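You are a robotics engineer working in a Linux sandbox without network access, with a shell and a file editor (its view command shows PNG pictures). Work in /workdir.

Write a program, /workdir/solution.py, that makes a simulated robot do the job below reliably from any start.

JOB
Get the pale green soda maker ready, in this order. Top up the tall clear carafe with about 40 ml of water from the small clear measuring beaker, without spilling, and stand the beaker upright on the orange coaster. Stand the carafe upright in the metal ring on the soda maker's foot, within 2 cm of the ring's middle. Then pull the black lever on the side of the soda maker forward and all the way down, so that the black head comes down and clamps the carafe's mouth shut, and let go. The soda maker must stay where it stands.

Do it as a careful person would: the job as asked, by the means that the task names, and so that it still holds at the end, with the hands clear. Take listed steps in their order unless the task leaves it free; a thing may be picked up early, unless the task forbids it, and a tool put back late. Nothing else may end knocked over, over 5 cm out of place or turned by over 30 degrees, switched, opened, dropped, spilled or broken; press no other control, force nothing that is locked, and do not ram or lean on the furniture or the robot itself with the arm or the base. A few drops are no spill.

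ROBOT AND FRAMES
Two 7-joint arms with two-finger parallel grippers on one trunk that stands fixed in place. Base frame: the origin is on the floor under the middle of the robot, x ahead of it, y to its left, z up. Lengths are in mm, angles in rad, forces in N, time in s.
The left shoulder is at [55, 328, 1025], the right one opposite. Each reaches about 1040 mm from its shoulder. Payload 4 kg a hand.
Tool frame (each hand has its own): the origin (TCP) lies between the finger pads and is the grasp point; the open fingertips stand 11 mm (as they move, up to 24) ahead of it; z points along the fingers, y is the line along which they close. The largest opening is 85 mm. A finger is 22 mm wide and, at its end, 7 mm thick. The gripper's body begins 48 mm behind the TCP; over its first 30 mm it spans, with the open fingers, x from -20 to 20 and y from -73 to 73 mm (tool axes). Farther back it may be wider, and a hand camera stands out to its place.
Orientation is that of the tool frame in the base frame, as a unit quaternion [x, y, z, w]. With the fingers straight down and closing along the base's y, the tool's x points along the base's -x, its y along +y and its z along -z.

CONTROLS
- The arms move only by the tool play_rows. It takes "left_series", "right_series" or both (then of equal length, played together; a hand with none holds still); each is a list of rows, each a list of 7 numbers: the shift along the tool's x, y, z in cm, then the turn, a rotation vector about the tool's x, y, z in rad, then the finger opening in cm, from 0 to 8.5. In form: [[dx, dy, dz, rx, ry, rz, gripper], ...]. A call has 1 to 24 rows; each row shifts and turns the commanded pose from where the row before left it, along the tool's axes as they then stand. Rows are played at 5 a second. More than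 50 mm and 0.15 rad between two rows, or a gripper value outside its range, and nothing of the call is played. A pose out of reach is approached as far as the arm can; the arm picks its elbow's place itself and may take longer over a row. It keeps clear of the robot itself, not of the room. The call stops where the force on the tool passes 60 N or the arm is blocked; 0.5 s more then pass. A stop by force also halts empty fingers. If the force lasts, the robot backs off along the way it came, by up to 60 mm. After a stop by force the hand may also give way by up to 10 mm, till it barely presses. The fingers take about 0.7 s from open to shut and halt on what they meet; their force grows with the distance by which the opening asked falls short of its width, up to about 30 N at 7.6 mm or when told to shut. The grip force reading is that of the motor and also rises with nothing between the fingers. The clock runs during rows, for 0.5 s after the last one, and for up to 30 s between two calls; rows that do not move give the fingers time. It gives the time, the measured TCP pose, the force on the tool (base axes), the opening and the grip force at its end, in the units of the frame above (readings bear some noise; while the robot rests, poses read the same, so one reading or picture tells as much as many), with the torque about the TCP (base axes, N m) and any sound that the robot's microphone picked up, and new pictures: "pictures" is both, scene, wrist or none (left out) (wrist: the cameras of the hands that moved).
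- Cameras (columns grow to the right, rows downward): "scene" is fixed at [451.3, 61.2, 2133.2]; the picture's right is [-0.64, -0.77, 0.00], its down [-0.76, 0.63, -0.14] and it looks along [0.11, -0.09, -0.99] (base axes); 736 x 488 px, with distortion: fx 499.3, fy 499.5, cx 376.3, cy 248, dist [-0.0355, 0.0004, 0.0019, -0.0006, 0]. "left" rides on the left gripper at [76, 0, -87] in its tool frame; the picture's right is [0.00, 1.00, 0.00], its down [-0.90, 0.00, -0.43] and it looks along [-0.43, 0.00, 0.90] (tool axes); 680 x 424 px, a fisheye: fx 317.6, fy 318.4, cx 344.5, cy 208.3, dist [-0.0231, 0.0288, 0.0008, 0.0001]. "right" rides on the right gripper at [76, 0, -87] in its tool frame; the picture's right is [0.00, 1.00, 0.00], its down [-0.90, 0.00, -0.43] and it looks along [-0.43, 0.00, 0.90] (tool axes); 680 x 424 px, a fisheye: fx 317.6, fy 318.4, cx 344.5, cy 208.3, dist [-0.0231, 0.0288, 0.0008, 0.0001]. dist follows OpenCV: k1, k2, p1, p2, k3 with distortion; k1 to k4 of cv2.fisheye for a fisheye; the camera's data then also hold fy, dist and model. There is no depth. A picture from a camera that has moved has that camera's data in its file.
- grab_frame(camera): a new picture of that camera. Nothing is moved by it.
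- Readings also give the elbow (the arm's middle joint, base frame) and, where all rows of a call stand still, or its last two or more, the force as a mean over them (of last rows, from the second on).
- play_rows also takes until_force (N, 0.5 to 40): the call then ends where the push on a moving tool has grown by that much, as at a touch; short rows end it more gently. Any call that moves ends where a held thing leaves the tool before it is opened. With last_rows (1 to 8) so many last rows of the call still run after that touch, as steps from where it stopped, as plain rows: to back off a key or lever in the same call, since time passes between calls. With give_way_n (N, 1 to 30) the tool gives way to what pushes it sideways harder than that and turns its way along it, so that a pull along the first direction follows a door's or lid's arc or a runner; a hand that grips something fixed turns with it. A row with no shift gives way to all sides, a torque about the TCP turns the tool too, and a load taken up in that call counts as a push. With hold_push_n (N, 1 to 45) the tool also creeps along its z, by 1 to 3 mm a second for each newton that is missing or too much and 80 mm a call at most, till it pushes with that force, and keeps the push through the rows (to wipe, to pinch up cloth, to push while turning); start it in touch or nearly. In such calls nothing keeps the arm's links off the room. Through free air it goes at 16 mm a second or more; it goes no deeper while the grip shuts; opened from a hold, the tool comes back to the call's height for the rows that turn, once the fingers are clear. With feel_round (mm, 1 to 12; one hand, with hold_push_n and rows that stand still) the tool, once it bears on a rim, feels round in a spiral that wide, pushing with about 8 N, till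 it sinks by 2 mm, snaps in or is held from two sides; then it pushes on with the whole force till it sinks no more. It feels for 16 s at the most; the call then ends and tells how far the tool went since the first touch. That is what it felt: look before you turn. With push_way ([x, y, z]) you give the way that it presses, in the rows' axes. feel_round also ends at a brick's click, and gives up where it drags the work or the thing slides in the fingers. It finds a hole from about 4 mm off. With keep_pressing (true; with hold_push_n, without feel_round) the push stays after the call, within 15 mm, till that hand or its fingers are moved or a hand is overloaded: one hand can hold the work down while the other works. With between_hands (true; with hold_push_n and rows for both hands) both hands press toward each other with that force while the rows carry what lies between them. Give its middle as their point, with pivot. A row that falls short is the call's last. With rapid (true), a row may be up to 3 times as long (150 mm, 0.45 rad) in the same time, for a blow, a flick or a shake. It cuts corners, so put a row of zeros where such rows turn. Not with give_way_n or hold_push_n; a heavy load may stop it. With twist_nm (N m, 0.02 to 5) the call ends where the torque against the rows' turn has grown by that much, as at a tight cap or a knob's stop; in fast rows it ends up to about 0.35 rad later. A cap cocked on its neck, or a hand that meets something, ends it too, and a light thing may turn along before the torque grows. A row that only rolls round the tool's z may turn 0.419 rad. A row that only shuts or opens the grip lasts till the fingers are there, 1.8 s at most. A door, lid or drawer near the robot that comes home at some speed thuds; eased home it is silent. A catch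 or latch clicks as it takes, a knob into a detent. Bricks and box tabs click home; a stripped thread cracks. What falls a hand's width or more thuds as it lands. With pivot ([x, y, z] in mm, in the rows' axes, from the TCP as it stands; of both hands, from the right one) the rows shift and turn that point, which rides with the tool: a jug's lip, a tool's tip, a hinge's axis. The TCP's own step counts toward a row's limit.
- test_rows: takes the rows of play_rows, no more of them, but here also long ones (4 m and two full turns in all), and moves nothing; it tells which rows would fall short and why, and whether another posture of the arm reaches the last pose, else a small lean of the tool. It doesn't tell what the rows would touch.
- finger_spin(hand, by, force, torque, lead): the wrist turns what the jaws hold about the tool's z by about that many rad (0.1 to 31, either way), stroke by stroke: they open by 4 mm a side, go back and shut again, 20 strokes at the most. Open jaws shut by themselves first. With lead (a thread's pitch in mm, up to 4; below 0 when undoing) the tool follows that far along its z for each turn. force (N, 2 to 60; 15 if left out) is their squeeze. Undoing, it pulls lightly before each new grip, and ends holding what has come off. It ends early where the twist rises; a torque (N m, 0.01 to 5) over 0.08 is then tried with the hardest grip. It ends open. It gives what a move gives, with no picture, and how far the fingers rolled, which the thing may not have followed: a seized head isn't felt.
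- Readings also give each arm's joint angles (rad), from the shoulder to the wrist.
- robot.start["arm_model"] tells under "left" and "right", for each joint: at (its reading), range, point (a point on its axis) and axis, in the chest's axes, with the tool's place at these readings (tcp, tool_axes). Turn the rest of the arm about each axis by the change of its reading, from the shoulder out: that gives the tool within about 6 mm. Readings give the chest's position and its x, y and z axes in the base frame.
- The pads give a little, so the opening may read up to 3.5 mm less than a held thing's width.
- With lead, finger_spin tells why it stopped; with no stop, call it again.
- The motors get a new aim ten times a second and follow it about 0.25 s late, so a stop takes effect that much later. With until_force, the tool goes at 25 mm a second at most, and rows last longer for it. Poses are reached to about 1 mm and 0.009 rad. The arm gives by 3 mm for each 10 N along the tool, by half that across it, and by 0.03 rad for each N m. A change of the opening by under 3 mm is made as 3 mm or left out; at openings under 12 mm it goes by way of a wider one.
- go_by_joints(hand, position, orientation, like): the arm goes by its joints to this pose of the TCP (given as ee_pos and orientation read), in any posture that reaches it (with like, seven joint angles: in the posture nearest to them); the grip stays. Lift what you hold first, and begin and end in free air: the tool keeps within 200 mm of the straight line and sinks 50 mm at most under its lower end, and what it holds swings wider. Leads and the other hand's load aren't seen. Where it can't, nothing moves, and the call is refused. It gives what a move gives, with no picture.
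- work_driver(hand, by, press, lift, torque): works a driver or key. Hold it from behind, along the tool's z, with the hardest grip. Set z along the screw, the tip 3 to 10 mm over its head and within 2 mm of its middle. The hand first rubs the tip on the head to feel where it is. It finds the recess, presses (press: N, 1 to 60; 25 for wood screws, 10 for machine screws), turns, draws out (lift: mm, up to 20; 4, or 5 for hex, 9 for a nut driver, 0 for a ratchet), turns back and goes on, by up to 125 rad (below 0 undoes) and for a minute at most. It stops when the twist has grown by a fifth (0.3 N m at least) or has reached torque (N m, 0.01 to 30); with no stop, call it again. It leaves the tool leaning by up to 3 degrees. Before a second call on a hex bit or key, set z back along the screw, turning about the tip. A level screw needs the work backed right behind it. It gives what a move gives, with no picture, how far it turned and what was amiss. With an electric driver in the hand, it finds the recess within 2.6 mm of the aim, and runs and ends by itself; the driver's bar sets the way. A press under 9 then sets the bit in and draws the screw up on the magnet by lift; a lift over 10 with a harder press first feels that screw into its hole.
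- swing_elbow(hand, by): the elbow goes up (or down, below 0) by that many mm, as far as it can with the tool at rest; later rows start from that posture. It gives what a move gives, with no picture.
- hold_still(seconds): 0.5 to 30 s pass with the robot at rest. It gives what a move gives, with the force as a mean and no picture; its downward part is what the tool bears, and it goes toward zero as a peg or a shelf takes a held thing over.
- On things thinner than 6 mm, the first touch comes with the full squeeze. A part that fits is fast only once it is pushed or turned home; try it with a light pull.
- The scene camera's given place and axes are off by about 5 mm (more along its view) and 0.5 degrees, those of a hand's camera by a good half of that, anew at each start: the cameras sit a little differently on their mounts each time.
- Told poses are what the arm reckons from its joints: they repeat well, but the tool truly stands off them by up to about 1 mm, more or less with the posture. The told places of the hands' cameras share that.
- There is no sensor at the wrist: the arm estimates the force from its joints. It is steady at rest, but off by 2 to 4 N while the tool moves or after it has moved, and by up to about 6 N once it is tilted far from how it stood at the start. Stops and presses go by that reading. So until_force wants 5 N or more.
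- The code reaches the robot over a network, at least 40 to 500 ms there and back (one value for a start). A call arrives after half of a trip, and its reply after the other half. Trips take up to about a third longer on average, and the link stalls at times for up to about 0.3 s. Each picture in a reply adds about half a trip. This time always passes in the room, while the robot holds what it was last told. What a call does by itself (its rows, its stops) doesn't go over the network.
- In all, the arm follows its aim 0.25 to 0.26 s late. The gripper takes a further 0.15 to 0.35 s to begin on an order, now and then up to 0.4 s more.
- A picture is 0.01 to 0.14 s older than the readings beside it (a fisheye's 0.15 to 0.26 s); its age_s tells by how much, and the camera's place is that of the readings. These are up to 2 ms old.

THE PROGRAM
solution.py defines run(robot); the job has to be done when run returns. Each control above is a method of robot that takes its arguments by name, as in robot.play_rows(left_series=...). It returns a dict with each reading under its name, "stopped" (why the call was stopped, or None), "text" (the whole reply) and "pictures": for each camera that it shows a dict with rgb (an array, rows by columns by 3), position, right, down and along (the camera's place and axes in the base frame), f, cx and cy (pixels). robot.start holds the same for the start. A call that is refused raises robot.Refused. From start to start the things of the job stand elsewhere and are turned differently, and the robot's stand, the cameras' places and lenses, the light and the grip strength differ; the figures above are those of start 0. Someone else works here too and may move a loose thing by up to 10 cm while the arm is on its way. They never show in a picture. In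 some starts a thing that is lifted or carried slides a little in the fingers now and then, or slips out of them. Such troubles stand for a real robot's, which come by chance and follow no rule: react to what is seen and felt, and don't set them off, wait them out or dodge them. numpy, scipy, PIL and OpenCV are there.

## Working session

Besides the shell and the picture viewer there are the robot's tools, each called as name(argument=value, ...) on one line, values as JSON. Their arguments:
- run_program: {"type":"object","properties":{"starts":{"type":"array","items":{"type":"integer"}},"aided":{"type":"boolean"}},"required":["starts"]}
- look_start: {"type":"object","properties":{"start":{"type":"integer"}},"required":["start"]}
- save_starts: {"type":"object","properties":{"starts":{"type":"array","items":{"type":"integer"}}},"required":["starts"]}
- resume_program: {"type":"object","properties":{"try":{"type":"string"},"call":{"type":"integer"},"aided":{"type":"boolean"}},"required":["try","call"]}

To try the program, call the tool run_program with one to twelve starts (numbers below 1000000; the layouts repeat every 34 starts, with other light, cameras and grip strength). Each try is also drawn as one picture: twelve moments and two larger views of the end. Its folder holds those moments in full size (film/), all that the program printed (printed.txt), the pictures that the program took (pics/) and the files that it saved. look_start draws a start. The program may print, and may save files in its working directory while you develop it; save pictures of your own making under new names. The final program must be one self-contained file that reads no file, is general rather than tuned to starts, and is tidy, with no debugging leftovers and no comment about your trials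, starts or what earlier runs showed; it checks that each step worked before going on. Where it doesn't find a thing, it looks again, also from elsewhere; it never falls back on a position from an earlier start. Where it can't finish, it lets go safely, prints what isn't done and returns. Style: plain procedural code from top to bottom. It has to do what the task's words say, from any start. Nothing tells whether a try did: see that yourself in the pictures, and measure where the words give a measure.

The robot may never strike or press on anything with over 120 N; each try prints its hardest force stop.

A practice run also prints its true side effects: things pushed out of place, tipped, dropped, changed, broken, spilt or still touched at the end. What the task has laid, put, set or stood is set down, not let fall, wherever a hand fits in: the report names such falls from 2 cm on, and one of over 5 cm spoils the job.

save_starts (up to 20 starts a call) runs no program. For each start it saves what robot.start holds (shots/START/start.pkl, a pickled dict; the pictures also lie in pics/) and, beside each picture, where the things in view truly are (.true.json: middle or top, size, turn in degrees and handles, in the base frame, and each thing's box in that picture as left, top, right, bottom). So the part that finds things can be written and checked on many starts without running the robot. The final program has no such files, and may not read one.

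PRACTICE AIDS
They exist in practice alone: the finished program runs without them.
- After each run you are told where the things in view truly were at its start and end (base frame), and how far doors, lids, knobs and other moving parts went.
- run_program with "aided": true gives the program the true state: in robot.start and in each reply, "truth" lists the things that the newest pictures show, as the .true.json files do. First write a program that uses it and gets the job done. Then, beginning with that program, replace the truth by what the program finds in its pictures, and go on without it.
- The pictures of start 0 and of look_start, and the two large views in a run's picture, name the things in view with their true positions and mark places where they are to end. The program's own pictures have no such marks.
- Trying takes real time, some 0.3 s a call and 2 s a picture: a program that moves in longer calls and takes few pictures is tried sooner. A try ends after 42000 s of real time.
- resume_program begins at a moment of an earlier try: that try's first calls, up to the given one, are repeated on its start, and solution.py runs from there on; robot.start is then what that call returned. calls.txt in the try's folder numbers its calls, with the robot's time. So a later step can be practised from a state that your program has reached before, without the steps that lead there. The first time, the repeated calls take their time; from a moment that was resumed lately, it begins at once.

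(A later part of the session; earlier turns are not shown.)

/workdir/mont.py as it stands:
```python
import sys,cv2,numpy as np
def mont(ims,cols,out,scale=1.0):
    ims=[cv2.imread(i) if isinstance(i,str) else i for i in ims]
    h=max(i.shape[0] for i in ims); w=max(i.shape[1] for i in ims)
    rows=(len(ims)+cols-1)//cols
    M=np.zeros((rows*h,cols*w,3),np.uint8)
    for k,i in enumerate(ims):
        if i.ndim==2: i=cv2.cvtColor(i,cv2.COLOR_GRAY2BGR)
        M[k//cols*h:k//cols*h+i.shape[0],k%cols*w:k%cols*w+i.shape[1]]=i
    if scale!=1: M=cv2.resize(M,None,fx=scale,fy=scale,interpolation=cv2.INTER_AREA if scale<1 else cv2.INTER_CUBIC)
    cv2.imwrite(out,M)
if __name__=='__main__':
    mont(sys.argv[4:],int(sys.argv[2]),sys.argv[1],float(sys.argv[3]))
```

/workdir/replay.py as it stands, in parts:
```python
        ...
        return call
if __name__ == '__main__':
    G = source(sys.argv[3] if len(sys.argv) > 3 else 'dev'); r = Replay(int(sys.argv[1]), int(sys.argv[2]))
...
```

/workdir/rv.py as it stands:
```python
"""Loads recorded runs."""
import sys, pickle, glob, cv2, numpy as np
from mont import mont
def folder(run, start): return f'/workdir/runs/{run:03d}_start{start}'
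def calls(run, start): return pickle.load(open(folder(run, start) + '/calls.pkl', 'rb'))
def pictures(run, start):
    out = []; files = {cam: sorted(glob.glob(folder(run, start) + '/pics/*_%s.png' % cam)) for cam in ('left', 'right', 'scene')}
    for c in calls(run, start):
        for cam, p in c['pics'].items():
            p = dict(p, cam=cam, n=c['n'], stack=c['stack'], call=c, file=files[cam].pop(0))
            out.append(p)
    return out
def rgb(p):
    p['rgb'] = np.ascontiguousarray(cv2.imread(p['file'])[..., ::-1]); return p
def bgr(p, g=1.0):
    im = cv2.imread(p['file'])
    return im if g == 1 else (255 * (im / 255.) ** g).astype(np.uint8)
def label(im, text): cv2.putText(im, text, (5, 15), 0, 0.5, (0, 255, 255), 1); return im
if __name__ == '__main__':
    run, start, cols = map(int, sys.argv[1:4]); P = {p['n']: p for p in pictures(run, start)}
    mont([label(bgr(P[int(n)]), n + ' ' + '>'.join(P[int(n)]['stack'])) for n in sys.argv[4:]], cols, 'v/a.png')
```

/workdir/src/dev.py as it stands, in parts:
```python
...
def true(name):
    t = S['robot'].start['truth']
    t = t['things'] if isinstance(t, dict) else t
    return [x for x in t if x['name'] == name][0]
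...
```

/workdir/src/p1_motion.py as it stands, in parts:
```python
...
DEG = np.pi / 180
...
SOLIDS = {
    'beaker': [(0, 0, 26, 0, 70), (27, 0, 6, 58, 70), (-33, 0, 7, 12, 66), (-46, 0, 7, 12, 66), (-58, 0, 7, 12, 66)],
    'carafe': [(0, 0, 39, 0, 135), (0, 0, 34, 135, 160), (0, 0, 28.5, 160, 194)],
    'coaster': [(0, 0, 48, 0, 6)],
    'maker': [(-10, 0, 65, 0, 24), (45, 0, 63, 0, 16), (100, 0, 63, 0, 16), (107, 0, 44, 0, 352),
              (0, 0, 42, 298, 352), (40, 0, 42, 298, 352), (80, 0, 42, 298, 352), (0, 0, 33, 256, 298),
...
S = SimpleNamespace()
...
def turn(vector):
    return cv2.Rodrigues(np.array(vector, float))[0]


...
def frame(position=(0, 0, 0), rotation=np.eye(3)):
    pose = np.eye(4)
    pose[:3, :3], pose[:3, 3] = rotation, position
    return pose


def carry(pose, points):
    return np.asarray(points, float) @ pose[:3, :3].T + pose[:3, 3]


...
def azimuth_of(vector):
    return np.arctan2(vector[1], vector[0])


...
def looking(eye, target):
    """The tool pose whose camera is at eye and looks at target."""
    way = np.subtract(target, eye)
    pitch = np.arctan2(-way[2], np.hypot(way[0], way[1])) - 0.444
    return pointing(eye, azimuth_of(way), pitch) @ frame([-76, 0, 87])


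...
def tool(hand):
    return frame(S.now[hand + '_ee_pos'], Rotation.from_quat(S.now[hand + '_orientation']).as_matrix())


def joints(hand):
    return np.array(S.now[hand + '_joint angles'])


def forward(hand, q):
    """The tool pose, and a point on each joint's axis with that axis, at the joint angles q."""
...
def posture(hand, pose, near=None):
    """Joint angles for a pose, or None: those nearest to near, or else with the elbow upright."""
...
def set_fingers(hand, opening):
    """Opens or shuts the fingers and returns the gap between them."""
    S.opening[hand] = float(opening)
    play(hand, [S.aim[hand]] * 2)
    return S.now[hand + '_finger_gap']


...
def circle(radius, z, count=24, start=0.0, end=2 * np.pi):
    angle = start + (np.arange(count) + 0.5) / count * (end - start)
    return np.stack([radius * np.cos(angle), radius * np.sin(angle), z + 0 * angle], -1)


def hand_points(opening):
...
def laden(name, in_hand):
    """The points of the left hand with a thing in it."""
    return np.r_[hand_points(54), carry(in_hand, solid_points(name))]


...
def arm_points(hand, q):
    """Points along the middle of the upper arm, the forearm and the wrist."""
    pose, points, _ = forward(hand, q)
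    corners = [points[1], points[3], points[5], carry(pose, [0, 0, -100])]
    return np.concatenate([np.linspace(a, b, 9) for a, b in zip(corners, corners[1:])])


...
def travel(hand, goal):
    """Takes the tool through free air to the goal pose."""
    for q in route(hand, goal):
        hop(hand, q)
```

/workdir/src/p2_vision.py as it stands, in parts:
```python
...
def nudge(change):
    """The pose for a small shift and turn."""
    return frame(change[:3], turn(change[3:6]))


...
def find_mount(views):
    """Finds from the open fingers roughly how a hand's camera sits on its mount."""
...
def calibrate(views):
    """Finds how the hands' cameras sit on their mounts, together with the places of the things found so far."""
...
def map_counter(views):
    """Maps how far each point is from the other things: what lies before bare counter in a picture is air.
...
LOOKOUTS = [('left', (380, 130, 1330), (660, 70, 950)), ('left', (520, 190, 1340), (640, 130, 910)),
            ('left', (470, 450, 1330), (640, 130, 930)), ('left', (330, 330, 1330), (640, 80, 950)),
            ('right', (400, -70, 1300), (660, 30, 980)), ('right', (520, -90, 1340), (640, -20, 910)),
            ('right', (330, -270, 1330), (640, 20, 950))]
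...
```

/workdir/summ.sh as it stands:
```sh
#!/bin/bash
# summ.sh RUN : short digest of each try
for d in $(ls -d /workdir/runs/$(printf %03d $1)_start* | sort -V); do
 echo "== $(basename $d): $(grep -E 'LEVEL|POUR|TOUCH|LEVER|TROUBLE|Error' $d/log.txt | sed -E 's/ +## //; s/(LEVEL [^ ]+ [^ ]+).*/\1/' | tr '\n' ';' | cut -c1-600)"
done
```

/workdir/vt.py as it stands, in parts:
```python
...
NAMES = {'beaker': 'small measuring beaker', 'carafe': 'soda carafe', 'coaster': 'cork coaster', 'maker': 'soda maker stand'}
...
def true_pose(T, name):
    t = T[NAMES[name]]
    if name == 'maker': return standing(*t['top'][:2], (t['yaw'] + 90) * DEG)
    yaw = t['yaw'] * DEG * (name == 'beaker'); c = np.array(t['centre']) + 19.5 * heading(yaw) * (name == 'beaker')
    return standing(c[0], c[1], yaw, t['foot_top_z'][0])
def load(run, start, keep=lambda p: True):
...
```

run_program(starts=[0,12,18,1,6,9], aided=true)

```text
start 0: the program ran to its end; ended at 551 s after 166 calls; force stops 0; side effects: none; picture: runs/013_start0/film.png
truly, at the start (base frame, mm): small measuring beaker middle [492.0, 169.0, 945.0], turned -48.0 degrees; soda carafe middle [469.0, 42.0, 1007.0], turned -118.0 degrees; cork coaster middle [816.0, 136.0, 913.0], turned -27.0 degrees; soda maker stand top [705.0, -60.0, 926.0], turned -90.0 degrees; soda maker clamp lever middle [720.0, -114.0, 1268.0], turned to 0.1 degrees (shut 0.0, open 85.0); strawberry middle [500.0, -388.0, 929.0], turned -154.0 degrees; strawberry middle [531.0, -347.0, 929.0], turned 86.0 degrees; blue berry dish middle [530.0, -370.0, 921.0], turned 90.0 degrees; strawberry middle [554.0, -380.0, 930.0], turned -29.0 degrees; yellow pasta dish middle [565.0, 320.0, 936.0], turned 90.0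 degrees; white milk pitcher middle [520.0, -150.0, 972.0], turned -90.0 degrees; pasta die ring middle [639.0, 320.0, 1035.0], turned to 60.0 degrees (shut 0.0, open 60.0); pasta maker start button middle [651.0, 275.0, 1123.0], slid to -0.0 (shut 0.0, open 3.0); blender speed dial middle [667.0, -370.0, 995.0], turned to 0.0 degrees (shut 0.0, open 120.0); blender jug middle [760.0, -395.0, 1163.0], turned -90.0 degrees; blender lid middle [760.0, -370.0, 1272.0], turned -90.0 degrees
truly, at the end (base frame, mm): small measuring beaker middle [630.0, 110.0, 945.0], turned -179.0 degrees; soda carafe middle [469.0, 42.0, 1007.0], turned -118.0 degrees; cork coaster middle [816.0, 136.0, 913.0], turned -27.0 degrees; soda maker stand top [705.0, -60.0, 926.0], turned -90.0 degrees; soda maker clamp lever middle [720.0, -114.0, 1268.0], turned to 0.1 degrees (shut 0.0, open 85.0); pasta maker start button middle [651.0, 275.0, 1123.0], slid to -0.0 (shut 0.0, open 3.0); soda maker head middle [705.0, -60.0, 1182.0], slid to 0.2 (shut 0.0, open 53.0); soda maker gas button middle [730.0, -60.0, 1274.0], slid to -0.0 (shut 0.0, open 8.0); pasta die ring middle [639.0, 320.0, 1035.0], turned to 60.0 degrees (shut 0.0, open 60.0); soda maker middle [750.0, -60.0, 1086.0], turned -90.0 degrees; pasta maker lid middle [807.0, 320.0, 1183.0], turned to -0.0 degrees (shut 0.0, open 98.0); pasta maker tub middle [810.0, 320.0, 1117.0], turned -90.0 degrees; pasta maker middle [780.0, 320.0, 1040.0], turned -90.0 degrees; yellow pasta dish middle [565.0, 320.0, 936.0], turned 90.0 degrees; white milk pitcher middle [520.0, -150.0, 972.0], turned -90.0 degrees; strawberry middle [531.0, -347.0, 929.0], turned 86.0 degrees
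truly, parts that move: soda maker clamp lever turns from 0 (shut) to 85 (open) degrees: 0.1 at the start, 0.1 to 0.1 on the way, 0.1 at the end; pasta die ring turns from 0 (shut) to 60 (open) degrees: 60 at the start, 60 to 60 on the way, 60 at the end; pasta maker start button slides from 0 (shut) to 3 (open) mm: -0 at the start, -0 to -0 on the way, -0 at the end; blender speed dial turns from 0 (shut) to 120 (open) degrees: 0 at the start, 0 to 0 on the way, 0 at the end; soda maker head slides from 0 (shut) to 53 (open) mm: 0.2 at the start, 0.2 to 0.2 on the way, 0.2 at the end; soda maker gas button slides from 0 (shut) to 8 (open) mm: -0 at the start, -0 to -0 on the way, -0 at the end; pasta maker lid turns from 0 (shut) to 98 (open) degrees: -0 at the start, -0 to -0 on the way, -0 at the end; cutlery top drawer slides from 0 (shut) to 445 (open) mm: 0 at the start, 0 to 0 on the way, 0 at the end
Looking again, because there is no room to set the beaker down
Looking again, because there is no room to set the beaker down
Looking again, because there is no room to set the beaker down
Looking again, because there is no room to set the beaker down
Looking again, because there is no room to set the beaker down
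Looking again, because there is no room to set the beaker down
Looking again, because there is no room to set the beaker down
Looking again, because there is no room to set the beaker down
Not done: stand the beaker on the coaster, stand the carafe in the ring, pull the lever down

start 12: the program ran to its end; ended at 546 s after 200 calls; force stops 0; side effects: none; picture: runs/013_start12/film.png
truly, at the start (base frame, mm): small measuring beaker middle [585.0, -33.0, 945.0], turned 174.0 degrees; soda carafe middle [533.0, 88.0, 1007.0], turned -45.0 degrees; cork coaster middle [758.0, 91.0, 913.0], turned 29.0 degrees; soda maker stand top [755.0, -60.0, 926.0], turned -90.0 degrees; soda maker clamp lever middle [770.0, -114.0, 1268.0], turned to 0.1 degrees (shut 0.0, open 85.0); strawberry middle [550.0, -388.0, 929.0], turned -154.0 degrees; strawberry middle [581.0, -347.0, 929.0], turned 86.0 degrees; blue berry dish middle [580.0, -370.0, 921.0], turned 90.0 degrees; strawberry middle [604.0, -380.0, 930.0], turned -29.0 degrees; white milk pitcher middle [570.0, -150.0, 972.0], turned -90.0 degrees; yellow pasta dish middle [615.0, 320.0, 936.0], turned 90.0 degrees; pasta die ring middle [689.0, 320.0, 1035.0], turned to 60.0 degrees (shut 0.0, open 60.0); pasta maker start button middle [701.0, 275.0, 1123.0], slid to -0.0 (shut 0.0, open 3.0); blender speed dial middle [717.0, -370.0, 995.0], turned to 0.0 degrees (shut 0.0, open 120.0); flour crock middle [610.0, 660.0, 965.0], turned -90.0 degrees; blender jug middle [810.0, -395.0, 1163.0], turned -90.0 degrees
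truly, at the end (base frame, mm): small measuring beaker middle [774.0, 101.0, 951.0], turned -149.0 degrees; soda carafe middle [561.0, 89.0, 1008.0], turned -27.0 degrees; cork coaster middle [758.0, 91.0, 913.0], turned 29.0 degrees; soda maker stand top [755.0, -60.0, 926.0], turned -90.0 degrees; soda maker clamp lever middle [770.0, -114.0, 1268.0], turned to 0.1 degrees (shut 0.0, open 85.0); soda maker head middle [755.0, -60.0, 1182.0], slid to 0.2 (shut 0.0, open 53.0); soda maker gas button middle [780.0, -60.0, 1274.0], slid to -0.0 (shut 0.0, open 8.0); pasta maker start button middle [701.0, 275.0, 1123.0], slid to -0.0 (shut 0.0, open 3.0); white milk pitcher middle [570.0, -150.0, 972.0], turned -90.0 degrees; pasta die ring middle [689.0, 320.0, 1035.0], turned to 60.0 degrees (shut 0.0, open 60.0); strawberry middle [550.0, -388.0, 929.0], turned -154.0 degrees; strawberry middle [581.0, -347.0, 929.0], turned 86.0 degrees; soda maker middle [800.0, -60.0, 1086.0], turned -90.0 degrees; blue berry dish middle [580.0, -370.0, 921.0], turned 90.0 degrees; strawberry middle [604.0, -380.0, 930.0], turned -29.0 degrees; pasta maker lid middle [857.0, 320.0, 1183.0], turned to -0.0 degrees (shut 0.0, open 98.0)
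truly, parts that move: soda maker clamp lever turns from 0 (shut) to 85 (open) degrees: 0.1 at the start, 0.1 to 0.1 on the way, 0.1 at the end; pasta die ring turns from 0 (shut) to 60 (open) degrees: 60 at the start, 60 to 60 on the way, 60 at the end; pasta maker start button slides from 0 (shut) to 3 (open) mm: -0 at the start, -0 to -0 on the way, -0 at the end; blender speed dial turns from 0 (shut) to 120 (open) degrees: 0 at the start, 0 to 0 on the way, 0 at the end; soda maker head slides from 0 (shut) to 53 (open) mm: 0.2 at the start, 0.2 to 0.2 on the way, 0.2 at the end; soda maker gas button slides from 0 (shut) to 8 (open) mm: -0 at the start, -0 to -0 on the way, -0 at the end; pasta maker lid turns from 0 (shut) to 98 (open) degrees: -0 at the start, -0 to -0 on the way, -0 at the end; food tub top drawer slides from 0 (shut) to 445 (open) mm: 0 at the start, 0 to 0 on the way, 0 at the end
Looking again, because there is no room for the hand
Looking again, because there is no room for the hand
Looking again, because there is no room for the hand
Looking again, because there is no room for the hand
Looking again, because there is no room for the hand
Looking again, because there is no room for the hand
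Looking again, because there is no room for the hand
Looking again, because there is no room for the hand
Not done: stand the carafe in the ring, pull the lever down

start 18: the program ran to its end; ended at 425 s after 171 calls; force stops 0; side effects: none; picture: runs/013_start18/film.png
truly, at the start (base frame, mm): small measuring beaker middle [540.0, 220.0, 945.0], turned 180.0 degrees; soda carafe middle [500.0, 110.0, 1007.0], turned -157.0 degrees; cork coaster middle [722.0, 179.0, 913.0], turned 103.0 degrees; soda maker stand top [705.0, -10.0, 926.0], turned -90.0 degrees; soda maker clamp lever middle [720.0, -64.0, 1268.0], turned to 0.1 degrees (shut 0.0, open 85.0); strawberry middle [500.0, -338.0, 929.0], turned -154.0 degrees; strawberry middle [531.0, -297.0, 929.0], turned 86.0 degrees; blue berry dish middle [530.0, -320.0, 921.0], turned 90.0 degrees; strawberry middle [554.0, -330.0, 930.0], turned -29.0 degrees; yellow pasta dish middle [565.0, 370.0, 936.0], turned 90.0 degrees; pasta maker start button middle [651.0, 325.0, 1123.0], slid to -0.0 (shut 0.0, open 3.0); pasta die ring middle [639.0, 370.0, 1035.0], turned to 60.0 degrees (shut 0.0, open 60.0); white milk pitcher middle [520.0, -100.0, 972.0], turned -90.0 degrees; blender speed dial middle [667.0, -320.0, 995.0], turned to 0.0 degrees (shut 0.0, open 120.0); blender jug middle [760.0, -345.0, 1163.0], turned -90.0 degrees; blender lid middle [760.0, -320.0, 1272.0], turned -90.0 degrees
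truly, at the end (base frame, mm): small measuring beaker middle [579.0, 173.0, 945.0], turned 57.0 degrees; soda carafe middle [500.0, 110.0, 1007.0], turned -157.0 degrees; cork coaster middle [722.0, 179.0, 913.0], turned 103.0 degrees; soda maker stand top [705.0, -10.0, 926.0], turned -90.0 degrees; soda maker clamp lever middle [720.0, -64.0, 1268.0], turned to 0.1 degrees (shut 0.0, open 85.0); pasta maker start button middle [651.0, 325.0, 1123.0], slid to -0.0 (shut 0.0, open 3.0); soda maker head middle [705.0, -10.0, 1182.0], slid to 0.2 (shut 0.0, open 53.0); pasta die ring middle [639.0, 370.0, 1035.0], turned to 60.0 degrees (shut 0.0, open 60.0); soda maker gas button middle [730.0, -10.0, 1274.0], slid to -0.0 (shut 0.0, open 8.0); pasta maker lid middle [807.0, 370.0, 1183.0], turned to -0.0 degrees (shut 0.0, open 98.0); soda maker middle [750.0, -10.0, 1086.0], turned -90.0 degrees; pasta maker tub middle [810.0, 370.0, 1117.0], turned -90.0 degrees; pasta maker middle [780.0, 370.0, 1040.0], turned -90.0 degrees; yellow pasta dish middle [565.0, 370.0, 936.0], turned 90.0 degrees; white milk pitcher middle [520.0, -100.0, 972.0], turned -90.0 degrees; strawberry middle [500.0, -338.0, 929.0], turned -154.0 degrees
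truly, parts that move: soda maker clamp lever turns from 0 (shut) to 85 (open) degrees: 0.1 at the start, 0.1 to 0.1 on the way, 0.1 at the end; pasta maker start button slides from 0 (shut) to 3 (open) mm: -0 at the start, -0 to -0 on the way, -0 at the end; pasta die ring turns from 0 (shut) to 60 (open) degrees: 60 at the start, 60 to 60 on the way, 60 at the end; blender speed dial turns from 0 (shut) to 120 (open) degrees: 0 at the start, 0 to 0 on the way, 0 at the end; soda maker head slides from 0 (shut) to 53 (open) mm: 0.2 at the start, 0.2 to 0.2 on the way, 0.2 at the end; soda maker gas button slides from 0 (shut) to 8 (open) mm: -0 at the start, -0 to -0 on the way, -0 at the end; pasta maker lid turns from 0 (shut) to 98 (open) degrees: -0 at the start, -0 to -0 on the way, -0 at the end; cutlery top drawer slides from 0 (shut) to 445 (open) mm: 0 at the start, 0 to 0 on the way, 0 at the end
Looking again, because there is no room to set the beaker down
Looking again, because there is no room to set the beaker down
Looking again, because there is no room to set the beaker down
Looking again, because there is no room to set the beaker down
Looking again, because there is no room to set the beaker down
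Looking again, because there is no room to set the beaker down
Looking again, because there is no room to set the beaker down
Looking again, because there is no room to set the beaker down
Not done: stand the beaker on the coaster, stand the carafe in the ring, pull the lever down

start 1: the program ran to its end; ended at 544 s after 233 calls; force stops 0; side effects: none; picture: runs/013_start1/film.png
truly, at the start (base frame, mm): small measuring beaker middle [590.0, 170.0, 945.0], turned 180.0 degrees; soda carafe middle [576.0, 25.0, 1007.0], turned 35.0 degrees; cork coaster middle [809.0, 102.0, 913.0], turned -58.0 degrees; soda maker stand top [755.0, -60.0, 926.0], turned -90.0 degrees; soda maker clamp lever middle [770.0, -114.0, 1268.0], turned to 0.1 degrees (shut 0.0, open 85.0); strawberry middle [550.0, -388.0, 929.0], turned -154.0 degrees; strawberry middle [581.0, -347.0, 929.0], turned 86.0 degrees; blue berry dish middle [580.0, -370.0, 921.0], turned 90.0 degrees; strawberry middle [604.0, -380.0, 930.0], turned -29.0 degrees; white milk pitcher middle [570.0, -150.0, 972.0], turned -90.0 degrees; yellow pasta dish middle [615.0, 320.0, 936.0], turned 90.0 degrees; pasta die ring middle [689.0, 320.0, 1035.0], turned to 60.0 degrees (shut 0.0, open 60.0); pasta maker start button middle [701.0, 275.0, 1123.0], slid to -0.0 (shut 0.0, open 3.0); blender speed dial middle [717.0, -370.0, 995.0], turned to 0.0 degrees (shut 0.0, open 120.0); flour crock middle [610.0, 660.0, 965.0], turned -90.0 degrees; blender jug middle [810.0, -395.0, 1163.0], turned -90.0 degrees
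truly, at the end (base frame, mm): small measuring beaker middle [829.0, 101.0, 951.0], turned -180.0 degrees; soda carafe middle [569.0, 32.0, 1007.0], turned 41.0 degrees; cork coaster middle [809.0, 102.0, 913.0], turned -59.0 degrees; soda maker stand top [755.0, -60.0, 926.0], turned -90.0 degrees; soda maker clamp lever middle [770.0, -114.0, 1268.0], turned to 0.1 degrees (shut 0.0, open 85.0); soda maker head middle [755.0, -60.0, 1182.0], slid to 0.2 (shut 0.0, open 53.0); soda maker gas button middle [780.0, -60.0, 1274.0], slid to -0.0 (shut 0.0, open 8.0); pasta maker start button middle [701.0, 275.0, 1123.0], slid to -0.0 (shut 0.0, open 3.0); white milk pitcher middle [570.0, -150.0, 972.0], turned -90.0 degrees; soda maker middle [800.0, -60.0, 1086.0], turned -90.0 degrees; strawberry middle [550.0, -388.0, 929.0], turned -154.0 degrees; strawberry middle [581.0, -347.0, 929.0], turned 86.0 degrees; pasta die ring middle [689.0, 320.0, 1035.0], turned to 60.0 degrees (shut 0.0, open 60.0); blue berry dish middle [580.0, -370.0, 921.0], turned 90.0 degrees; strawberry middle [604.0, -380.0, 930.0], turned -29.0 degrees; pasta maker lid middle [857.0, 320.0, 1183.0], turned to -0.0 degrees (shut 0.0, open 98.0)
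truly, parts that move: soda maker clamp lever turns from 0 (shut) to 85 (open) degrees: 0.1 at the start, 0.1 to 0.1 on the way, 0.1 at the end; pasta die ring turns from 0 (shut) to 60 (open) degrees: 60 at the start, 60 to 60 on the way, 60 at the end; pasta maker start button slides from 0 (shut) to 3 (open) mm: -0 at the start, -0 to -0 on the way, -0 at the end; blender speed dial turns from 0 (shut) to 120 (open) degrees: 0 at the start, 0 to 0 on the way, 0 at the end; soda maker head slides from 0 (shut) to 53 (open) mm: 0.2 at the start, 0.2 to 0.2 on the way, 0.2 at the end; soda maker gas button slides from 0 (shut) to 8 (open) mm: -0 at the start, -0 to -0 on the way, -0 at the end; pasta maker lid turns from 0 (shut) to 98 (open) degrees: -0 at the start, -0 to -0 on the way, -0 at the end; cutlery top drawer slides from 0 (shut) to 445 (open) mm: 0 at the start, 0 to 0 on the way, 0 at the end
Looking again, because there is no room for the hand
Looking again, because there is no room for the hand
Looking again, because there is no room for the hand
Looking again, because there is no room for the hand
Looking again, because there is no room for the hand
Looking again, because there is no room for the hand
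Looking again, because there is no room for the hand
Looking again, because there is no room for the hand
Not done: stand the carafe in the ring, pull the lever down

start 6: the program ran to its end; ended at 496 s after 169 calls; force stops 0; side effects: none; picture: runs/013_start6/film.png
truly, at the start (base frame, mm): small measuring beaker middle [580.0, 79.0, 945.0], turned -60.0 degrees; soda carafe middle [468.0, 15.0, 1007.0], turned 1.0 degrees; cork coaster middle [794.0, 81.0, 913.0], turned 110.0 degrees; soda maker stand top [705.0, -110.0, 926.0], turned -90.0 degrees; soda maker clamp lever middle [720.0, -164.0, 1268.0], turned to 0.1 degrees (shut 0.0, open 85.0); white milk pitcher middle [520.0, -200.0, 972.0], turned -90.0 degrees; strawberry middle [500.0, -438.0, 929.0], turned -154.0 degrees; strawberry middle [531.0, -397.0, 929.0], turned 86.0 degrees; blue berry dish middle [530.0, -420.0, 921.0], turned 90.0 degrees; yellow pasta dish middle [565.0, 270.0, 936.0], turned 90.0 degrees; strawberry middle [554.0, -430.0, 930.0], turned -29.0 degrees; pasta die ring middle [639.0, 270.0, 1035.0], turned to 60.0 degrees (shut 0.0, open 60.0); pasta maker start button middle [651.0, 225.0, 1123.0], slid to -0.0 (shut 0.0, open 3.0); blender speed dial middle [667.0, -420.0, 995.0], turned to 0.0 degrees (shut 0.0, open 120.0); flour crock middle [560.0, 610.0, 965.0], turned -90.0 degrees; blender jug middle [760.0, -445.0, 1163.0], turned -90.0 degrees
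truly, at the end (base frame, mm): small measuring beaker middle [631.0, 52.0, 945.0], turned -179.0 degrees; soda carafe middle [468.0, 15.0, 1007.0], turned 1.0 degrees; cork coaster middle [794.0, 81.0, 913.0], turned 110.0 degrees; soda maker stand top [705.0, -110.0, 926.0], turned -90.0 degrees; soda maker clamp lever middle [720.0, -164.0, 1268.0], turned to 0.1 degrees (shut 0.0, open 85.0); pasta maker start button middle [651.0, 225.0, 1123.0], slid to -0.0 (shut 0.0, open 3.0); soda maker head middle [705.0, -110.0, 1182.0], slid to 0.2 (shut 0.0, open 53.0); pasta die ring middle [639.0, 270.0, 1035.0], turned to 60.0 degrees (shut 0.0, open 60.0); soda maker middle [750.0, -110.0, 1086.0], turned -90.0 degrees; soda maker gas button middle [730.0, -110.0, 1274.0], slid to -0.0 (shut 0.0, open 8.0); yellow pasta dish middle [565.0, 270.0, 936.0], turned 90.0 degrees; pasta maker middle [780.0, 270.0, 1040.0], turned -90.0 degrees; pasta maker tub middle [810.0, 270.0, 1117.0], turned -90.0 degrees; pasta maker lid middle [807.0, 270.0, 1183.0], turned to -0.0 degrees (shut 0.0, open 98.0); white milk pitcher middle [520.0, -200.0, 972.0], turned -90.0 degrees; strawberry middle [531.0, -397.0, 929.0], turned 86.0 degrees
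truly, parts that move: soda maker clamp lever turns from 0 (shut) to 85 (open) degrees: 0.1 at the start, 0.1 to 0.1 on the way, 0.1 at the end; pasta die ring turns from 0 (shut) to 60 (open) degrees: 60 at the start, 60 to 60 on the way, 60 at the end; pasta maker start button slides from 0 (shut) to 3 (open) mm: -0 at the start, -0 to -0 on the way, -0 at the end; blender speed dial turns from 0 (shut) to 120 (open) degrees: 0 at the start, 0 to 0 on the way, 0 at the end; soda maker head slides from 0 (shut) to 53 (open) mm: 0.2 at the start, 0.2 to 0.2 on the way, 0.2 at the end; soda maker gas button slides from 0 (shut) to 8 (open) mm: -0 at the start, -0 to -0 on the way, -0 at the end; pasta maker lid turns from 0 (shut) to 98 (open) degrees: -0 at the start, -0 to -0 on the way, -0 at the end; cutlery top drawer slides from 0 (shut) to 445 (open) mm: 0 at the start, 0 to 0 on the way, 0 at the end
Looking again, because there is no room to set the beaker down
Looking again, because there is no room to set the beaker down
Looking again, because there is no room to set the beaker down
Looking again, because there is no room to set the beaker down
Looking again, because there is no room to set the beaker down
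Looking again, because there is no room to set the beaker down
Looking again, because there is no room to set the beaker down
Looking again, because there is no room to set the beaker down
Not done: stand the beaker on the coaster, stand the carafe in the ring, pull the lever down

start 9: the program ran to its end; ended at 556 s after 160 calls; force stops 0; side effects: none; picture: runs/013_start9/film.png
truly, at the start (base frame, mm): small measuring beaker middle [516.0, 177.0, 945.0], turned -3.0 degrees; soda carafe middle [583.0, -9.0, 1007.0], turned 81.0 degrees; cork coaster middle [859.0, 135.0, 913.0], turned -168.0 degrees; soda maker stand top [755.0, -60.0, 926.0], turned -90.0 degrees; soda maker clamp lever middle [770.0, -114.0, 1268.0], turned to 0.1 degrees (shut 0.0, open 85.0); strawberry middle [550.0, -388.0, 929.0], turned -154.0 degrees; strawberry middle [581.0, -347.0, 929.0], turned 86.0 degrees; blue berry dish middle [580.0, -370.0, 921.0], turned 90.0 degrees; strawberry middle [604.0, -380.0, 930.0], turned -29.0 degrees; white milk pitcher middle [570.0, -150.0, 972.0], turned -90.0 degrees; yellow pasta dish middle [615.0, 320.0, 936.0], turned 90.0 degrees; pasta die ring middle [689.0, 320.0, 1035.0], turned to 60.0 degrees (shut 0.0, open 60.0); pasta maker start button middle [701.0, 275.0, 1123.0], slid to -0.0 (shut 0.0, open 3.0); blender speed dial middle [717.0, -370.0, 995.0], turned to 0.0 degrees (shut 0.0, open 120.0); flour crock middle [610.0, 660.0, 965.0], turned -90.0 degrees; blender jug middle [810.0, -395.0, 1163.0], turned -90.0 degrees
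truly, at the end (base frame, mm): small measuring beaker middle [567.0, 121.0, 945.0], turned 152.0 degrees; soda carafe middle [583.0, -9.0, 1007.0], turned 81.0 degrees; cork coaster middle [859.0, 135.0, 913.0], turned -168.0 degrees; soda maker stand top [755.0, -60.0, 926.0], turned -90.0 degrees; soda maker clamp lever middle [770.0, -114.0, 1268.0], turned to 0.1 degrees (shut 0.0, open 85.0); pasta die ring middle [689.0, 320.0, 1035.0], turned to 60.0 degrees (shut 0.0, open 60.0); soda maker head middle [755.0, -60.0, 1182.0], slid to 0.2 (shut 0.0, open 53.0); yellow pasta dish middle [615.0, 320.0, 936.0], turned 90.0 degrees; soda maker gas button middle [780.0, -60.0, 1274.0], slid to -0.0 (shut 0.0, open 8.0); soda maker middle [800.0, -60.0, 1086.0], turned -90.0 degrees; white milk pitcher middle [570.0, -150.0, 972.0], turned -90.0 degrees; pasta maker middle [830.0, 320.0, 1040.0], turned -90.0 degrees; pasta maker lid middle [857.0, 320.0, 1183.0], turned to -0.0 degrees (shut 0.0, open 98.0); pasta maker tub middle [860.0, 320.0, 1117.0], turned -90.0 degrees; strawberry middle [550.0, -388.0, 929.0], turned -154.0 degrees; blue berry dish middle [580.0, -370.0, 921.0], turned 90.0 degrees
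truly, parts that move: soda maker clamp lever turns from 0 (shut) to 85 (open) degrees: 0.1 at the start, 0.1 to 0.1 on the way, 0.1 at the end; pasta die ring turns from 0 (shut) to 60 (open) degrees: 60 at the start, 60 to 60 on the way, 60 at the end; pasta maker start button slides from 0 (shut) to 3 (open) mm: -0 at the start, -0 to -0 on the way, -0 at the end; blender speed dial turns from 0 (shut) to 120 (open) degrees: 0 at the start, 0 to 0 on the way, 0 at the end; soda maker head slides from 0 (shut) to 53 (open) mm: 0.2 at the start, 0.2 to 0.2 on the way, 0.2 at the end; soda maker gas button slides from 0 (shut) to 8 (open) mm: -0 at the start, -0 to -0 on the way, -0 at the end; pasta maker lid turns from 0 (shut) to 98 (open) degrees: -0 at the start, -0 to -0 on the way, -0 at the end; cutlery top drawer slides from 0 (shut) to 445 (open) mm: 0 at the start, 0 to 0 on the way, 0 at the end
Looking again, because there is no room to set the beaker down
Looking again, because there is no room to set the beaker down
Looking again, because there is no room to set the beaker down
Looking again, because there is no room to set the beaker down
Looking again, because there is no room to set the beaker down
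Looking again, because there is no room to set the beaker down
Looking again, because there is no room to set the beaker down
Looking again, because there is no room to set the beaker down
Not done: stand the beaker on the coaster, stand the carafe in the ring, pull the lever down
```

```bash
cd /workdir && ./summ.sh 13
```

```text
== 013_start0: LEVEL 38.3(3.41) 51.6(0.74);LEVEL 67.0(0.42) 59.0(0.17);POUR 40.0 16.2 70.8;LEVEL 75.9(0.40) 58.8(0.19);TROUBLE there is no room to set the beaker down;TROUBLE there is no room to set the beaker down;TROUBLE there is no room to set the beaker down;TROUBLE there is no room to set the beaker down;TROUBLE there is no room to set the beaker down;TROUBLE there is no room to set the beaker down;TROUBLE there is no room to set the beaker down;TROUBLE there is no room to set the beaker down;
== 013_start1: LEVEL 38.7(4.15) 57.9(0.67);LEVEL 67.4(0.41) 45.2(0.12);POUR 40.0 16.6 70.3;LEVEL 77.6(0.49) 53.1(0.14);TOUCH 0.6;TROUBLE there is no room for the hand;TROUBLE there is no room for the hand;TROUBLE there is no room for the hand;TROUBLE there is no room for the hand;TROUBLE there is no room for the hand;TROUBLE there is no room for the hand;TROUBLE there is no room for the hand;TROUBLE there is no room for the hand;
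== 013_start6: LEVEL 37.7(3.72) 35.0(3.39);LEVEL 67.1(0.48) 52.1(0.11);POUR 40.0 15.6 71.5;LEVEL 75.4(0.51) 58.6(0.17);TROUBLE there is no room to set the beaker down;TROUBLE there is no room to set the beaker down;TROUBLE there is no room to set the beaker down;TROUBLE there is no room to set the beaker down;TROUBLE there is no room to set the beaker down;TROUBLE there is no room to set the beaker down;TROUBLE there is no room to set the beaker down;TROUBLE there is no room to set the beaker down;
== 013_start9: LEVEL 40.5(4.04) 25.4(1.36);LEVEL 66.2(0.59) 48.0(0.12);POUR 40.0 18.4 68.3;LEVEL 76.6(0.55) 48.2(0.11);TROUBLE there is no room to set the beaker down;TROUBLE there is no room to set the beaker down;TROUBLE there is no room to set the beaker down;TROUBLE there is no room to set the beaker down;TROUBLE there is no room to set the beaker down;TROUBLE there is no room to set the beaker down;TROUBLE there is no room to set the beaker down;TROUBLE there is no room to set the beaker down;
== 013_start12: LEVEL 38.0(3.27) 57.9(0.75);LEVEL 67.1(0.41) 48.1(0.15);POUR 40.0 15.9 71.1;LEVEL 76.2(0.51) 47.5(0.11);TOUCH 0.2;TROUBLE there is no room for the hand;TROUBLE there is no room for the hand;TROUBLE there is no room for the hand;TROUBLE there is no room for the hand;TROUBLE there is no room for the hand;TROUBLE there is no room for the hand;TROUBLE there is no room for the hand;TROUBLE there is no room for the hand;
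== 013_start18: LEVEL 35.1(2.65) 25.0(1.79);LEVEL 66.9(0.69) 54.8(0.17);POUR 40.0 13.0 75.0;LEVEL 80.1(0.55) 98.9(0.16);TROUBLE there is no room to set the beaker down;TROUBLE there is no room to set the beaker down;TROUBLE there is no room to set the beaker down;TROUBLE there is no room to set the beaker down;TROUBLE there is no room to set the beaker down;TROUBLE there is no room to set the beaker down;TROUBLE there is no room to set the beaker down;TROUBLE there is no room to set the beaker down;
```

```bash
cd /workdir && export OMP_NUM_THREADS=1 OPENBLAS_NUM_THREADS=1 && cat >> vt.py <<'E'
import os, pickle
def surveyed(run, start):
    """Views of the first survey, calibrated, with S.at set (cached)."""
    C=rv.calls(run,start); n1=[c['n'] for c in C if 'top_up' in c['stack']][0]
    V=load(run,start,lambda p:p['n']<n1 and ('survey' in p['stack'] or p['cam']=='scene')); H=[v for v in V if v.camera!='scene']
    f='/tmp/cal_%d_%d.pkl'%(run,start)
    if not os.path.exists(f):
        for cam in('left','right'): find_mount([v for v in V if v.camera==cam])
        S.at=dict(C[n1]['at']); calibrate(H); pickle.dump((S.mount,S.at),open(f,'wb'))
    S.mount,S.at=pickle.load(open(f,'rb'))
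    for v in V: v.pose=v.told@nudge(S.mount[v.camera])
    return V
def map_picture(full,text=''):
    top=(full[...,:48]*np.arange(1,49)).max(2); im=cv2.applyColorMap(np.uint8(top*5.3),cv2.COLORMAP_TURBO); im[top==0]=0
    im=cv2.resize(im,None,fx=5,fy=5,interpolation=cv2.INTER_NEAREST); sx,sy=S.at['maker'][:2,3]
    P=lambda x,y:(int((y+755)*.5),int((x+155)*.5))
    for x,y,r in ((-185,-110,45),(-185,-45,20),(-140,380,85),(55,-310,85),(-175,-310,75),(107,0,44)): cv2.circle(im,P(sx+x,sy+y),int(r*.5),(255,255,255))
    cv2.rectangle(im,P(sx-52,sy+277),P(sx+300,sy+490),(255,255,255))
    for n in NAMES: cv2.circle(im,P(*S.at[n][:2,3]),int(SOLIDS[n][0][2]*.5),(0,255,0))
    c=P(sx,sy); im=np.pad(im,((199,199),(199,199),(0,0)))[c[1]+199-180:c[1]+199+150,c[0]+199-220:c[0]+199+290]
    return rv.label(np.ascontiguousarray(im[::-1,::-1]),text)
E
cat > t_map.py <<'E'
from vt import *
ims=[]
for run,start in [tuple(map(int,a.split('_'))) for a in sys.argv[1:]]:
    V=surveyed(run,start); map_counter(V); ims.append(map_picture(S.dbg[3],'%d front %d'%(start,S.front-S.at['maker'][0,3])))
mont(ims,3,'v/a.png')
E
python t_map.py 13_0 13_1 13_6 13_9 13_12 13_18
```

```text
(no output)
```

View /workdir/v/a.png

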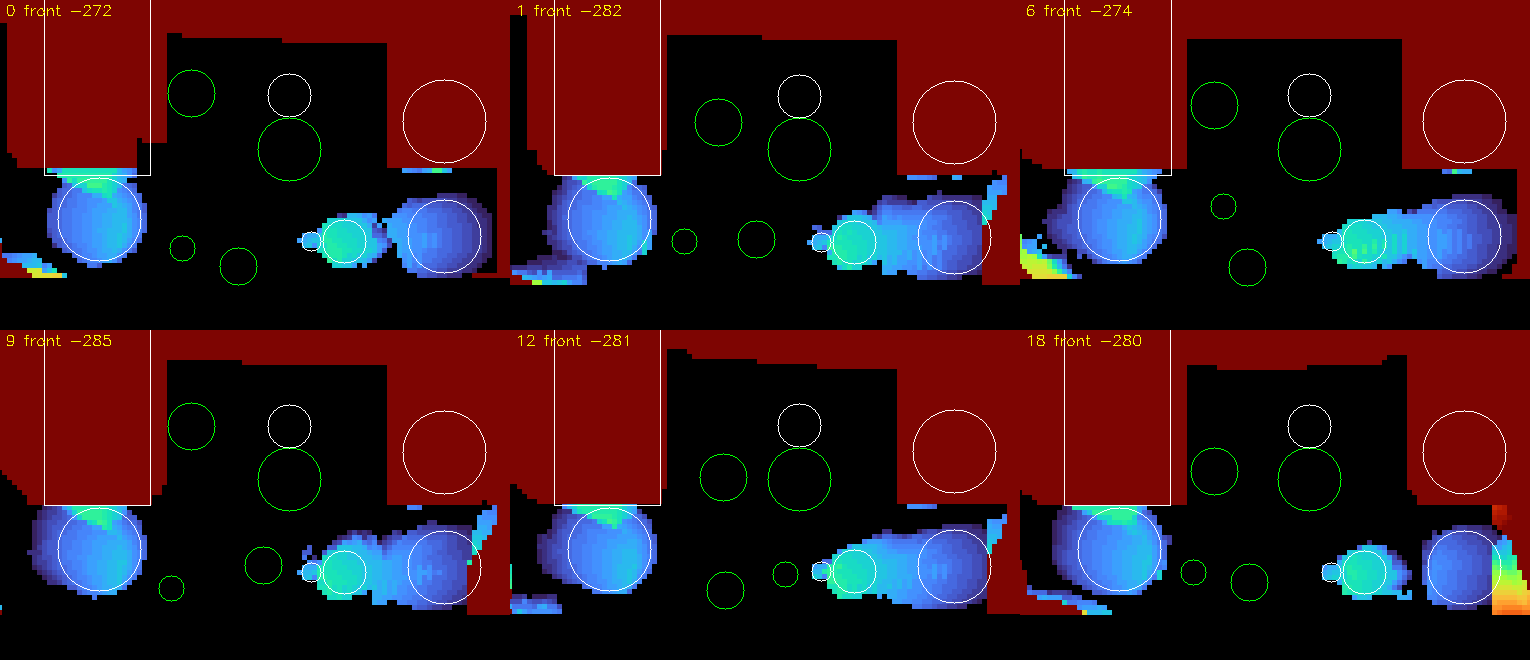

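```bash
cd /workdir && export OMP_NUM_THREADS=1 OPENBLAS_NUM_THREADS=1 && cat > fake.py <<'E'
"""Kinematic stand-in for the robot with maps from recorded surveys. fake.py RUN_START[:LAYOUT] ..."""
import vt, json, traceback, builtins
from vt import *
G = vars(vt)
def layout(n):
    T = {}
    for c in ('scene', 'left', 'right'):
        for t in json.load(open(f'/workdir/shots/{n}/pics/000_{c}.true.json'))['things']: T.setdefault(t['name'], t)
    if 'soda maker stand' not in T:
        p = T['soda maker clamp lever']['pivot']; T['soda maker stand'] = dict(name='soda maker stand', top=[p[0] - 15, p[1] + 50, 926], yaw=-90)
    return {name: true_pose(T, name) for name in NAMES}
MAPS = {}
def mapped(run, start):
    if (run, start) not in MAPS:
        V = surveyed(run, start); map_counter(V); MAPS[run, start] = S.map.copy(), S.counter_places.copy(), S.front, dict(S.at)
    return MAPS[run, start]
class Fake:
    class Refused(Exception): pass
    def __init__(s, n):
        s.start = pickle.load(open(f'/workdir/shots/{n % 34}/start.pkl', 'rb'))
        s.q = {h: np.array(s.start[h + '_joint angles']) for h in ('left', 'right')}; s.gap = {'left': 85, 'right': 85}; s.hops = 0; s.notes = []; s.lever = 0; s.level = 67; s.path = []
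    def reply(s, stopped=None):
        r = dict(stopped=stopped, text='', time=0)
        for h in s.q:
            p = forward(h, s.q[h])[0]
            r.update({h + '_ee_pos': p[:3, 3], h + '_orientation': Rotation.from_matrix(p[:3, :3]).as_quat(), h + '_joint angles': s.q[h], h + '_finger_gap': s.gap[h]})
        return r
    def go_by_joints(s, hand, position, like, orientation):
        for q in np.linspace(s.q[hand], like, 12): s.audit(hand, q)
        s.q[hand] = np.array(like); s.hops += 1; return s.reply()
    def audit(s, hand, q):
        body = laden(S.held, S.in_hand) if hand == 'left' and S.held else hand_points(s.gap[hand])
        d = min(true_gap(carry(forward(hand, q)[0], body), s.stand).min(), true_gap(arm_points(hand, q)[:18], s.stand).min() - 50)
        s.path.append((d, hand, [f.name for f in traceback.extract_stack() if f.name in G and f.name not in ('run', 'hop', 'play')]))
    def hold_still(s, seconds):
        if seconds > 3: s.level += 9.7
        return s.reply()
    def play_rows(s, left_series=None, right_series=None, until_force=None):
        h = 'left' if left_series else 'right'; p = forward(h, s.q[h])[0]
        if h == 'right' and until_force == 13: s.lever = 85 * DEG; return s.reply('touch')
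        for row in (left_series or right_series)[:7 if until_force and S.held else 99]:
            assert np.linalg.norm(row[:3]) <= 5 and np.linalg.norm(row[3:6]) <= 0.15, row
            p = p @ frame(np.array(row[:3]) * 10, turn(row[3:6])); q = posture(h, p, s.q[h])
            if q is None: s.notes.append('SHORT ' + traceback.extract_stack()[-4].name); return s.reply('short')
            if abs(q - s.q[h]).max() > 0.3: s.notes.append('jump %.2f ' % abs(q - s.q[h]).max() + traceback.extract_stack()[-4].name)
            s.q[h] = q; s.gap[h] = max(row[6] * 10, 50 if h == 'left' else 13); s.audit(h, q)
        return s.reply('touch' if until_force and S.held else None)
def true_gap(P, stand):
    x, y, z = (P - [*stand, 0]).T
    def cyl(a, b, r, top): return np.hypot((np.hypot(x - a, y - b) - r).clip(0), (z - top).clip(0))
    def box(x0, x1, y0, y1, z0, z1): return np.linalg.norm([np.maximum(x0 - x, x - x1).clip(0), np.maximum(y0 - y, y - y1).clip(0), np.maximum(z0 - z, z - z1).clip(0)], axis=0)
    return np.min([cyl(-185, -110, 45, 1035), box(-191, -179, -70, -25, 940, 1028), cyl(-140, 380, 85, 962), cyl(55, -310, 85, 1295), cyl(-175, -310, 75, 950),
                   box(-52, 300, 277, 490, 0, 1197), box(-88, 0, 345, 415, 1000, 1070), box(-400, 400, -900, -455, 0, 3000), box(30, 400, -900, 900, 1425, 3000)], 0)
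def attempt(run_, start, n=None, at=None):
    m, places, front, at0 = mapped(run_, start); r = Fake(start if n is None else n)
    at = at or (dict(at0) if n is None else layout(n)); dy = int(round((at['maker'][1, 3] - at0['maker'][1, 3]) / 10)); dx = int(round((at['maker'][0, 3] - at0['maker'][0, 3]) / 10))
    m = np.concatenate([m[:25], ndimage.shift(m, (dx, dy, 0), order=0, mode='nearest')[25:]]); r.stand = at['maker'][:2, 3].copy()
    def survey(attempt):
        if attempt: raise SystemExit
        for hand, eye, target in LOOKOUTS: travel(hand, looking(eye, target))
        S.at, S.map, S.counter_places, S.front, S.beaker_sightings = dict(at), m.copy(), places + [dx * 10, dy * 10, 0], front + dx * 10, []
    def check_grip(views):
        g = np.linalg.inv(S.in_hand); r.notes.append('%s az%.0f p%.0f' % (S.held[0], azimuth_of(g[:3, 0] + g[:3, 2]) / DEG, np.arcsin(-g[2, 2].clip(-1, 1)) / DEG))
    def printer(*a):
        if a[0].startswith('Looking'):
            r.notes.append('!!! %s @%s' % (a[1], '>'.join(f.name for f in traceback.extract_tb(sys.exc_info()[2])))); raise SystemExit
    G.update(survey=survey, check_grip=check_grip, print=printer, look=lambda *c: [None] * 2, check_things=lambda w: [None] * 2, lever_angle=lambda v: r.lever,
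             water_level=lambda s, near, *a: 38 if near < 30 else r.level, view_of=lambda *a: None)
    t = time.time()
    try: run(r)
    except SystemExit: pass
    G['view_of'] = view_of
    d = min(r.path)
    return '%.0fs %d hops, least %.0f %s %s: %s' % (time.time() - t, r.hops, d[0], d[1][0], '>'.join(d[2][:3]), ' | '.join(dict.fromkeys(r.notes)))
if __name__ == '__main__':
    for a in sys.argv[1:]:
        builtins.print(a, attempt(*map(int, a.replace(':', '_').split('_'))), flush=True)
E
(python fake.py 13_0 13_1 13_6 > /tmp/a.txt 2>&1 &  python fake.py 13_9 13_12 13_18 > /tmp/b.txt 2>&1; wait; cat /tmp/a.txt /tmp/b.txt); grep -E 'held carafe' runs/013_start1/log.txt runs/013_start12/log.txt | head -4;  grep -B6 -m1 TROUBLE runs/013_start1/log.txt | cut -c1-150
```

```text
13_0 19s 20 hops, least 39 l top_up>take_beaker>take: b az166 p90 | !!! there is no room to set the beaker down @run>beaker_to_coaster>take_beaker>put_aside
13_1 10s 30 hops, least 29 l beaker_to_coaster>travel: b az-140 p90 | b az180 p52 | c az-20 p8 | !!! there is no room for the hand @run>carafe_to_ring>watch>needed
13_6 12s 21 hops, least 42 l top_up>take_beaker>take: b az-180 p90 | !!! there is no room to set the beaker down @run>beaker_to_coaster>take_beaker>put_aside
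13_9 23s 18 hops, least 3 r top_up>travel: b az-152 p90 | !!! there is no room to set the beaker down @run>beaker_to_coaster>take_beaker>put_aside
13_12 9s 31 hops, least 15 l top_up>take_beaker>take: b az152 p78 | SHORT let_go | c az-5 p8 | !!! there is no room for the hand @run>carafe_to_ring>watch>needed
13_18 6s 23 hops, least 34 l top_up>take_beaker>take: b az-140 p90 | !!! there is no room to set the beaker down @run>beaker_to_coaster>take_beaker>put_aside
runs/013_start1/log.txt:   ## held carafe [579, 23, 933] score 0.75 err [1.7, -1.9, -0.9] yaw 0 slip [-0.4, 0.5, 1.1] [-0.1, 0.3, -0.5] 
runs/013_start1/log.txt:   ## held carafe [530, 41, 968] score 0.75 err [0.7, -1.1, -1.1] yaw 0 slip [-0.7, 0.3, -0.1] [0.0, 0.3, 0.0] 
runs/013_start12/log.txt:   ## held carafe [534, 88, 932] score 0.69 err [-0.0, -0.8, -0.5] yaw 0 slip [-1.7, -0.0, -0.1] [0.0, 0.5, 0.1] 
runs/013_start12/log.txt:   ## held carafe [522, 82, 953] score 0.63 err [8.4, 3.3, 1.9] yaw 0 slip [-17.2, -0.1, 1.5] [-0.0, 4.6, -0.1] 
116 t245.6 carafe_to_ring>take>set_fingers>play  l [576.6, 25.8, 1086.8] q[0.7, 0.4, 0.0, 2.3, -0.4, -1.0, 0.2] F[0.2, -0.4, 0.6] gap 56.4
117 t247.1 carafe_to_ring>take>slide>play  l [576.9, 25.5, 1111.4] q[0.7, 0.3, 0.0, 2.3, -0.4, -0.9, 0.2] F[-0.2, 0.8, -5.1] gap 56.4
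119 t-1.0 carafe_to_ring>take>look left
   ## held carafe [579, 23, 933] score 0.75 err [1.7, -1.9, -0.9] yaw 0 slip [-0.4, 0.5, 1.1] [-0.1, 0.3, -0.5] 
120 t251.0 carafe_to_ring>lift>slide>play  l [576.7, 26.0, 1133.5] q[0.7, 0.3, 0.0, 2.2, -0.5, -0.8, 0.3] F[1.4, 0.3, -6.3] gap 56.4
121 t252.9 carafe_to_ring>travel>hop  l [634.1, -26.5, 1135.0] q[0.8, 0.4, 0.0, 1.9, -0.8, -0.8, 0.5] F[0.9, 0.7, -5.2] gap 56.4
   ## TROUBLE there is no room for the hand
```

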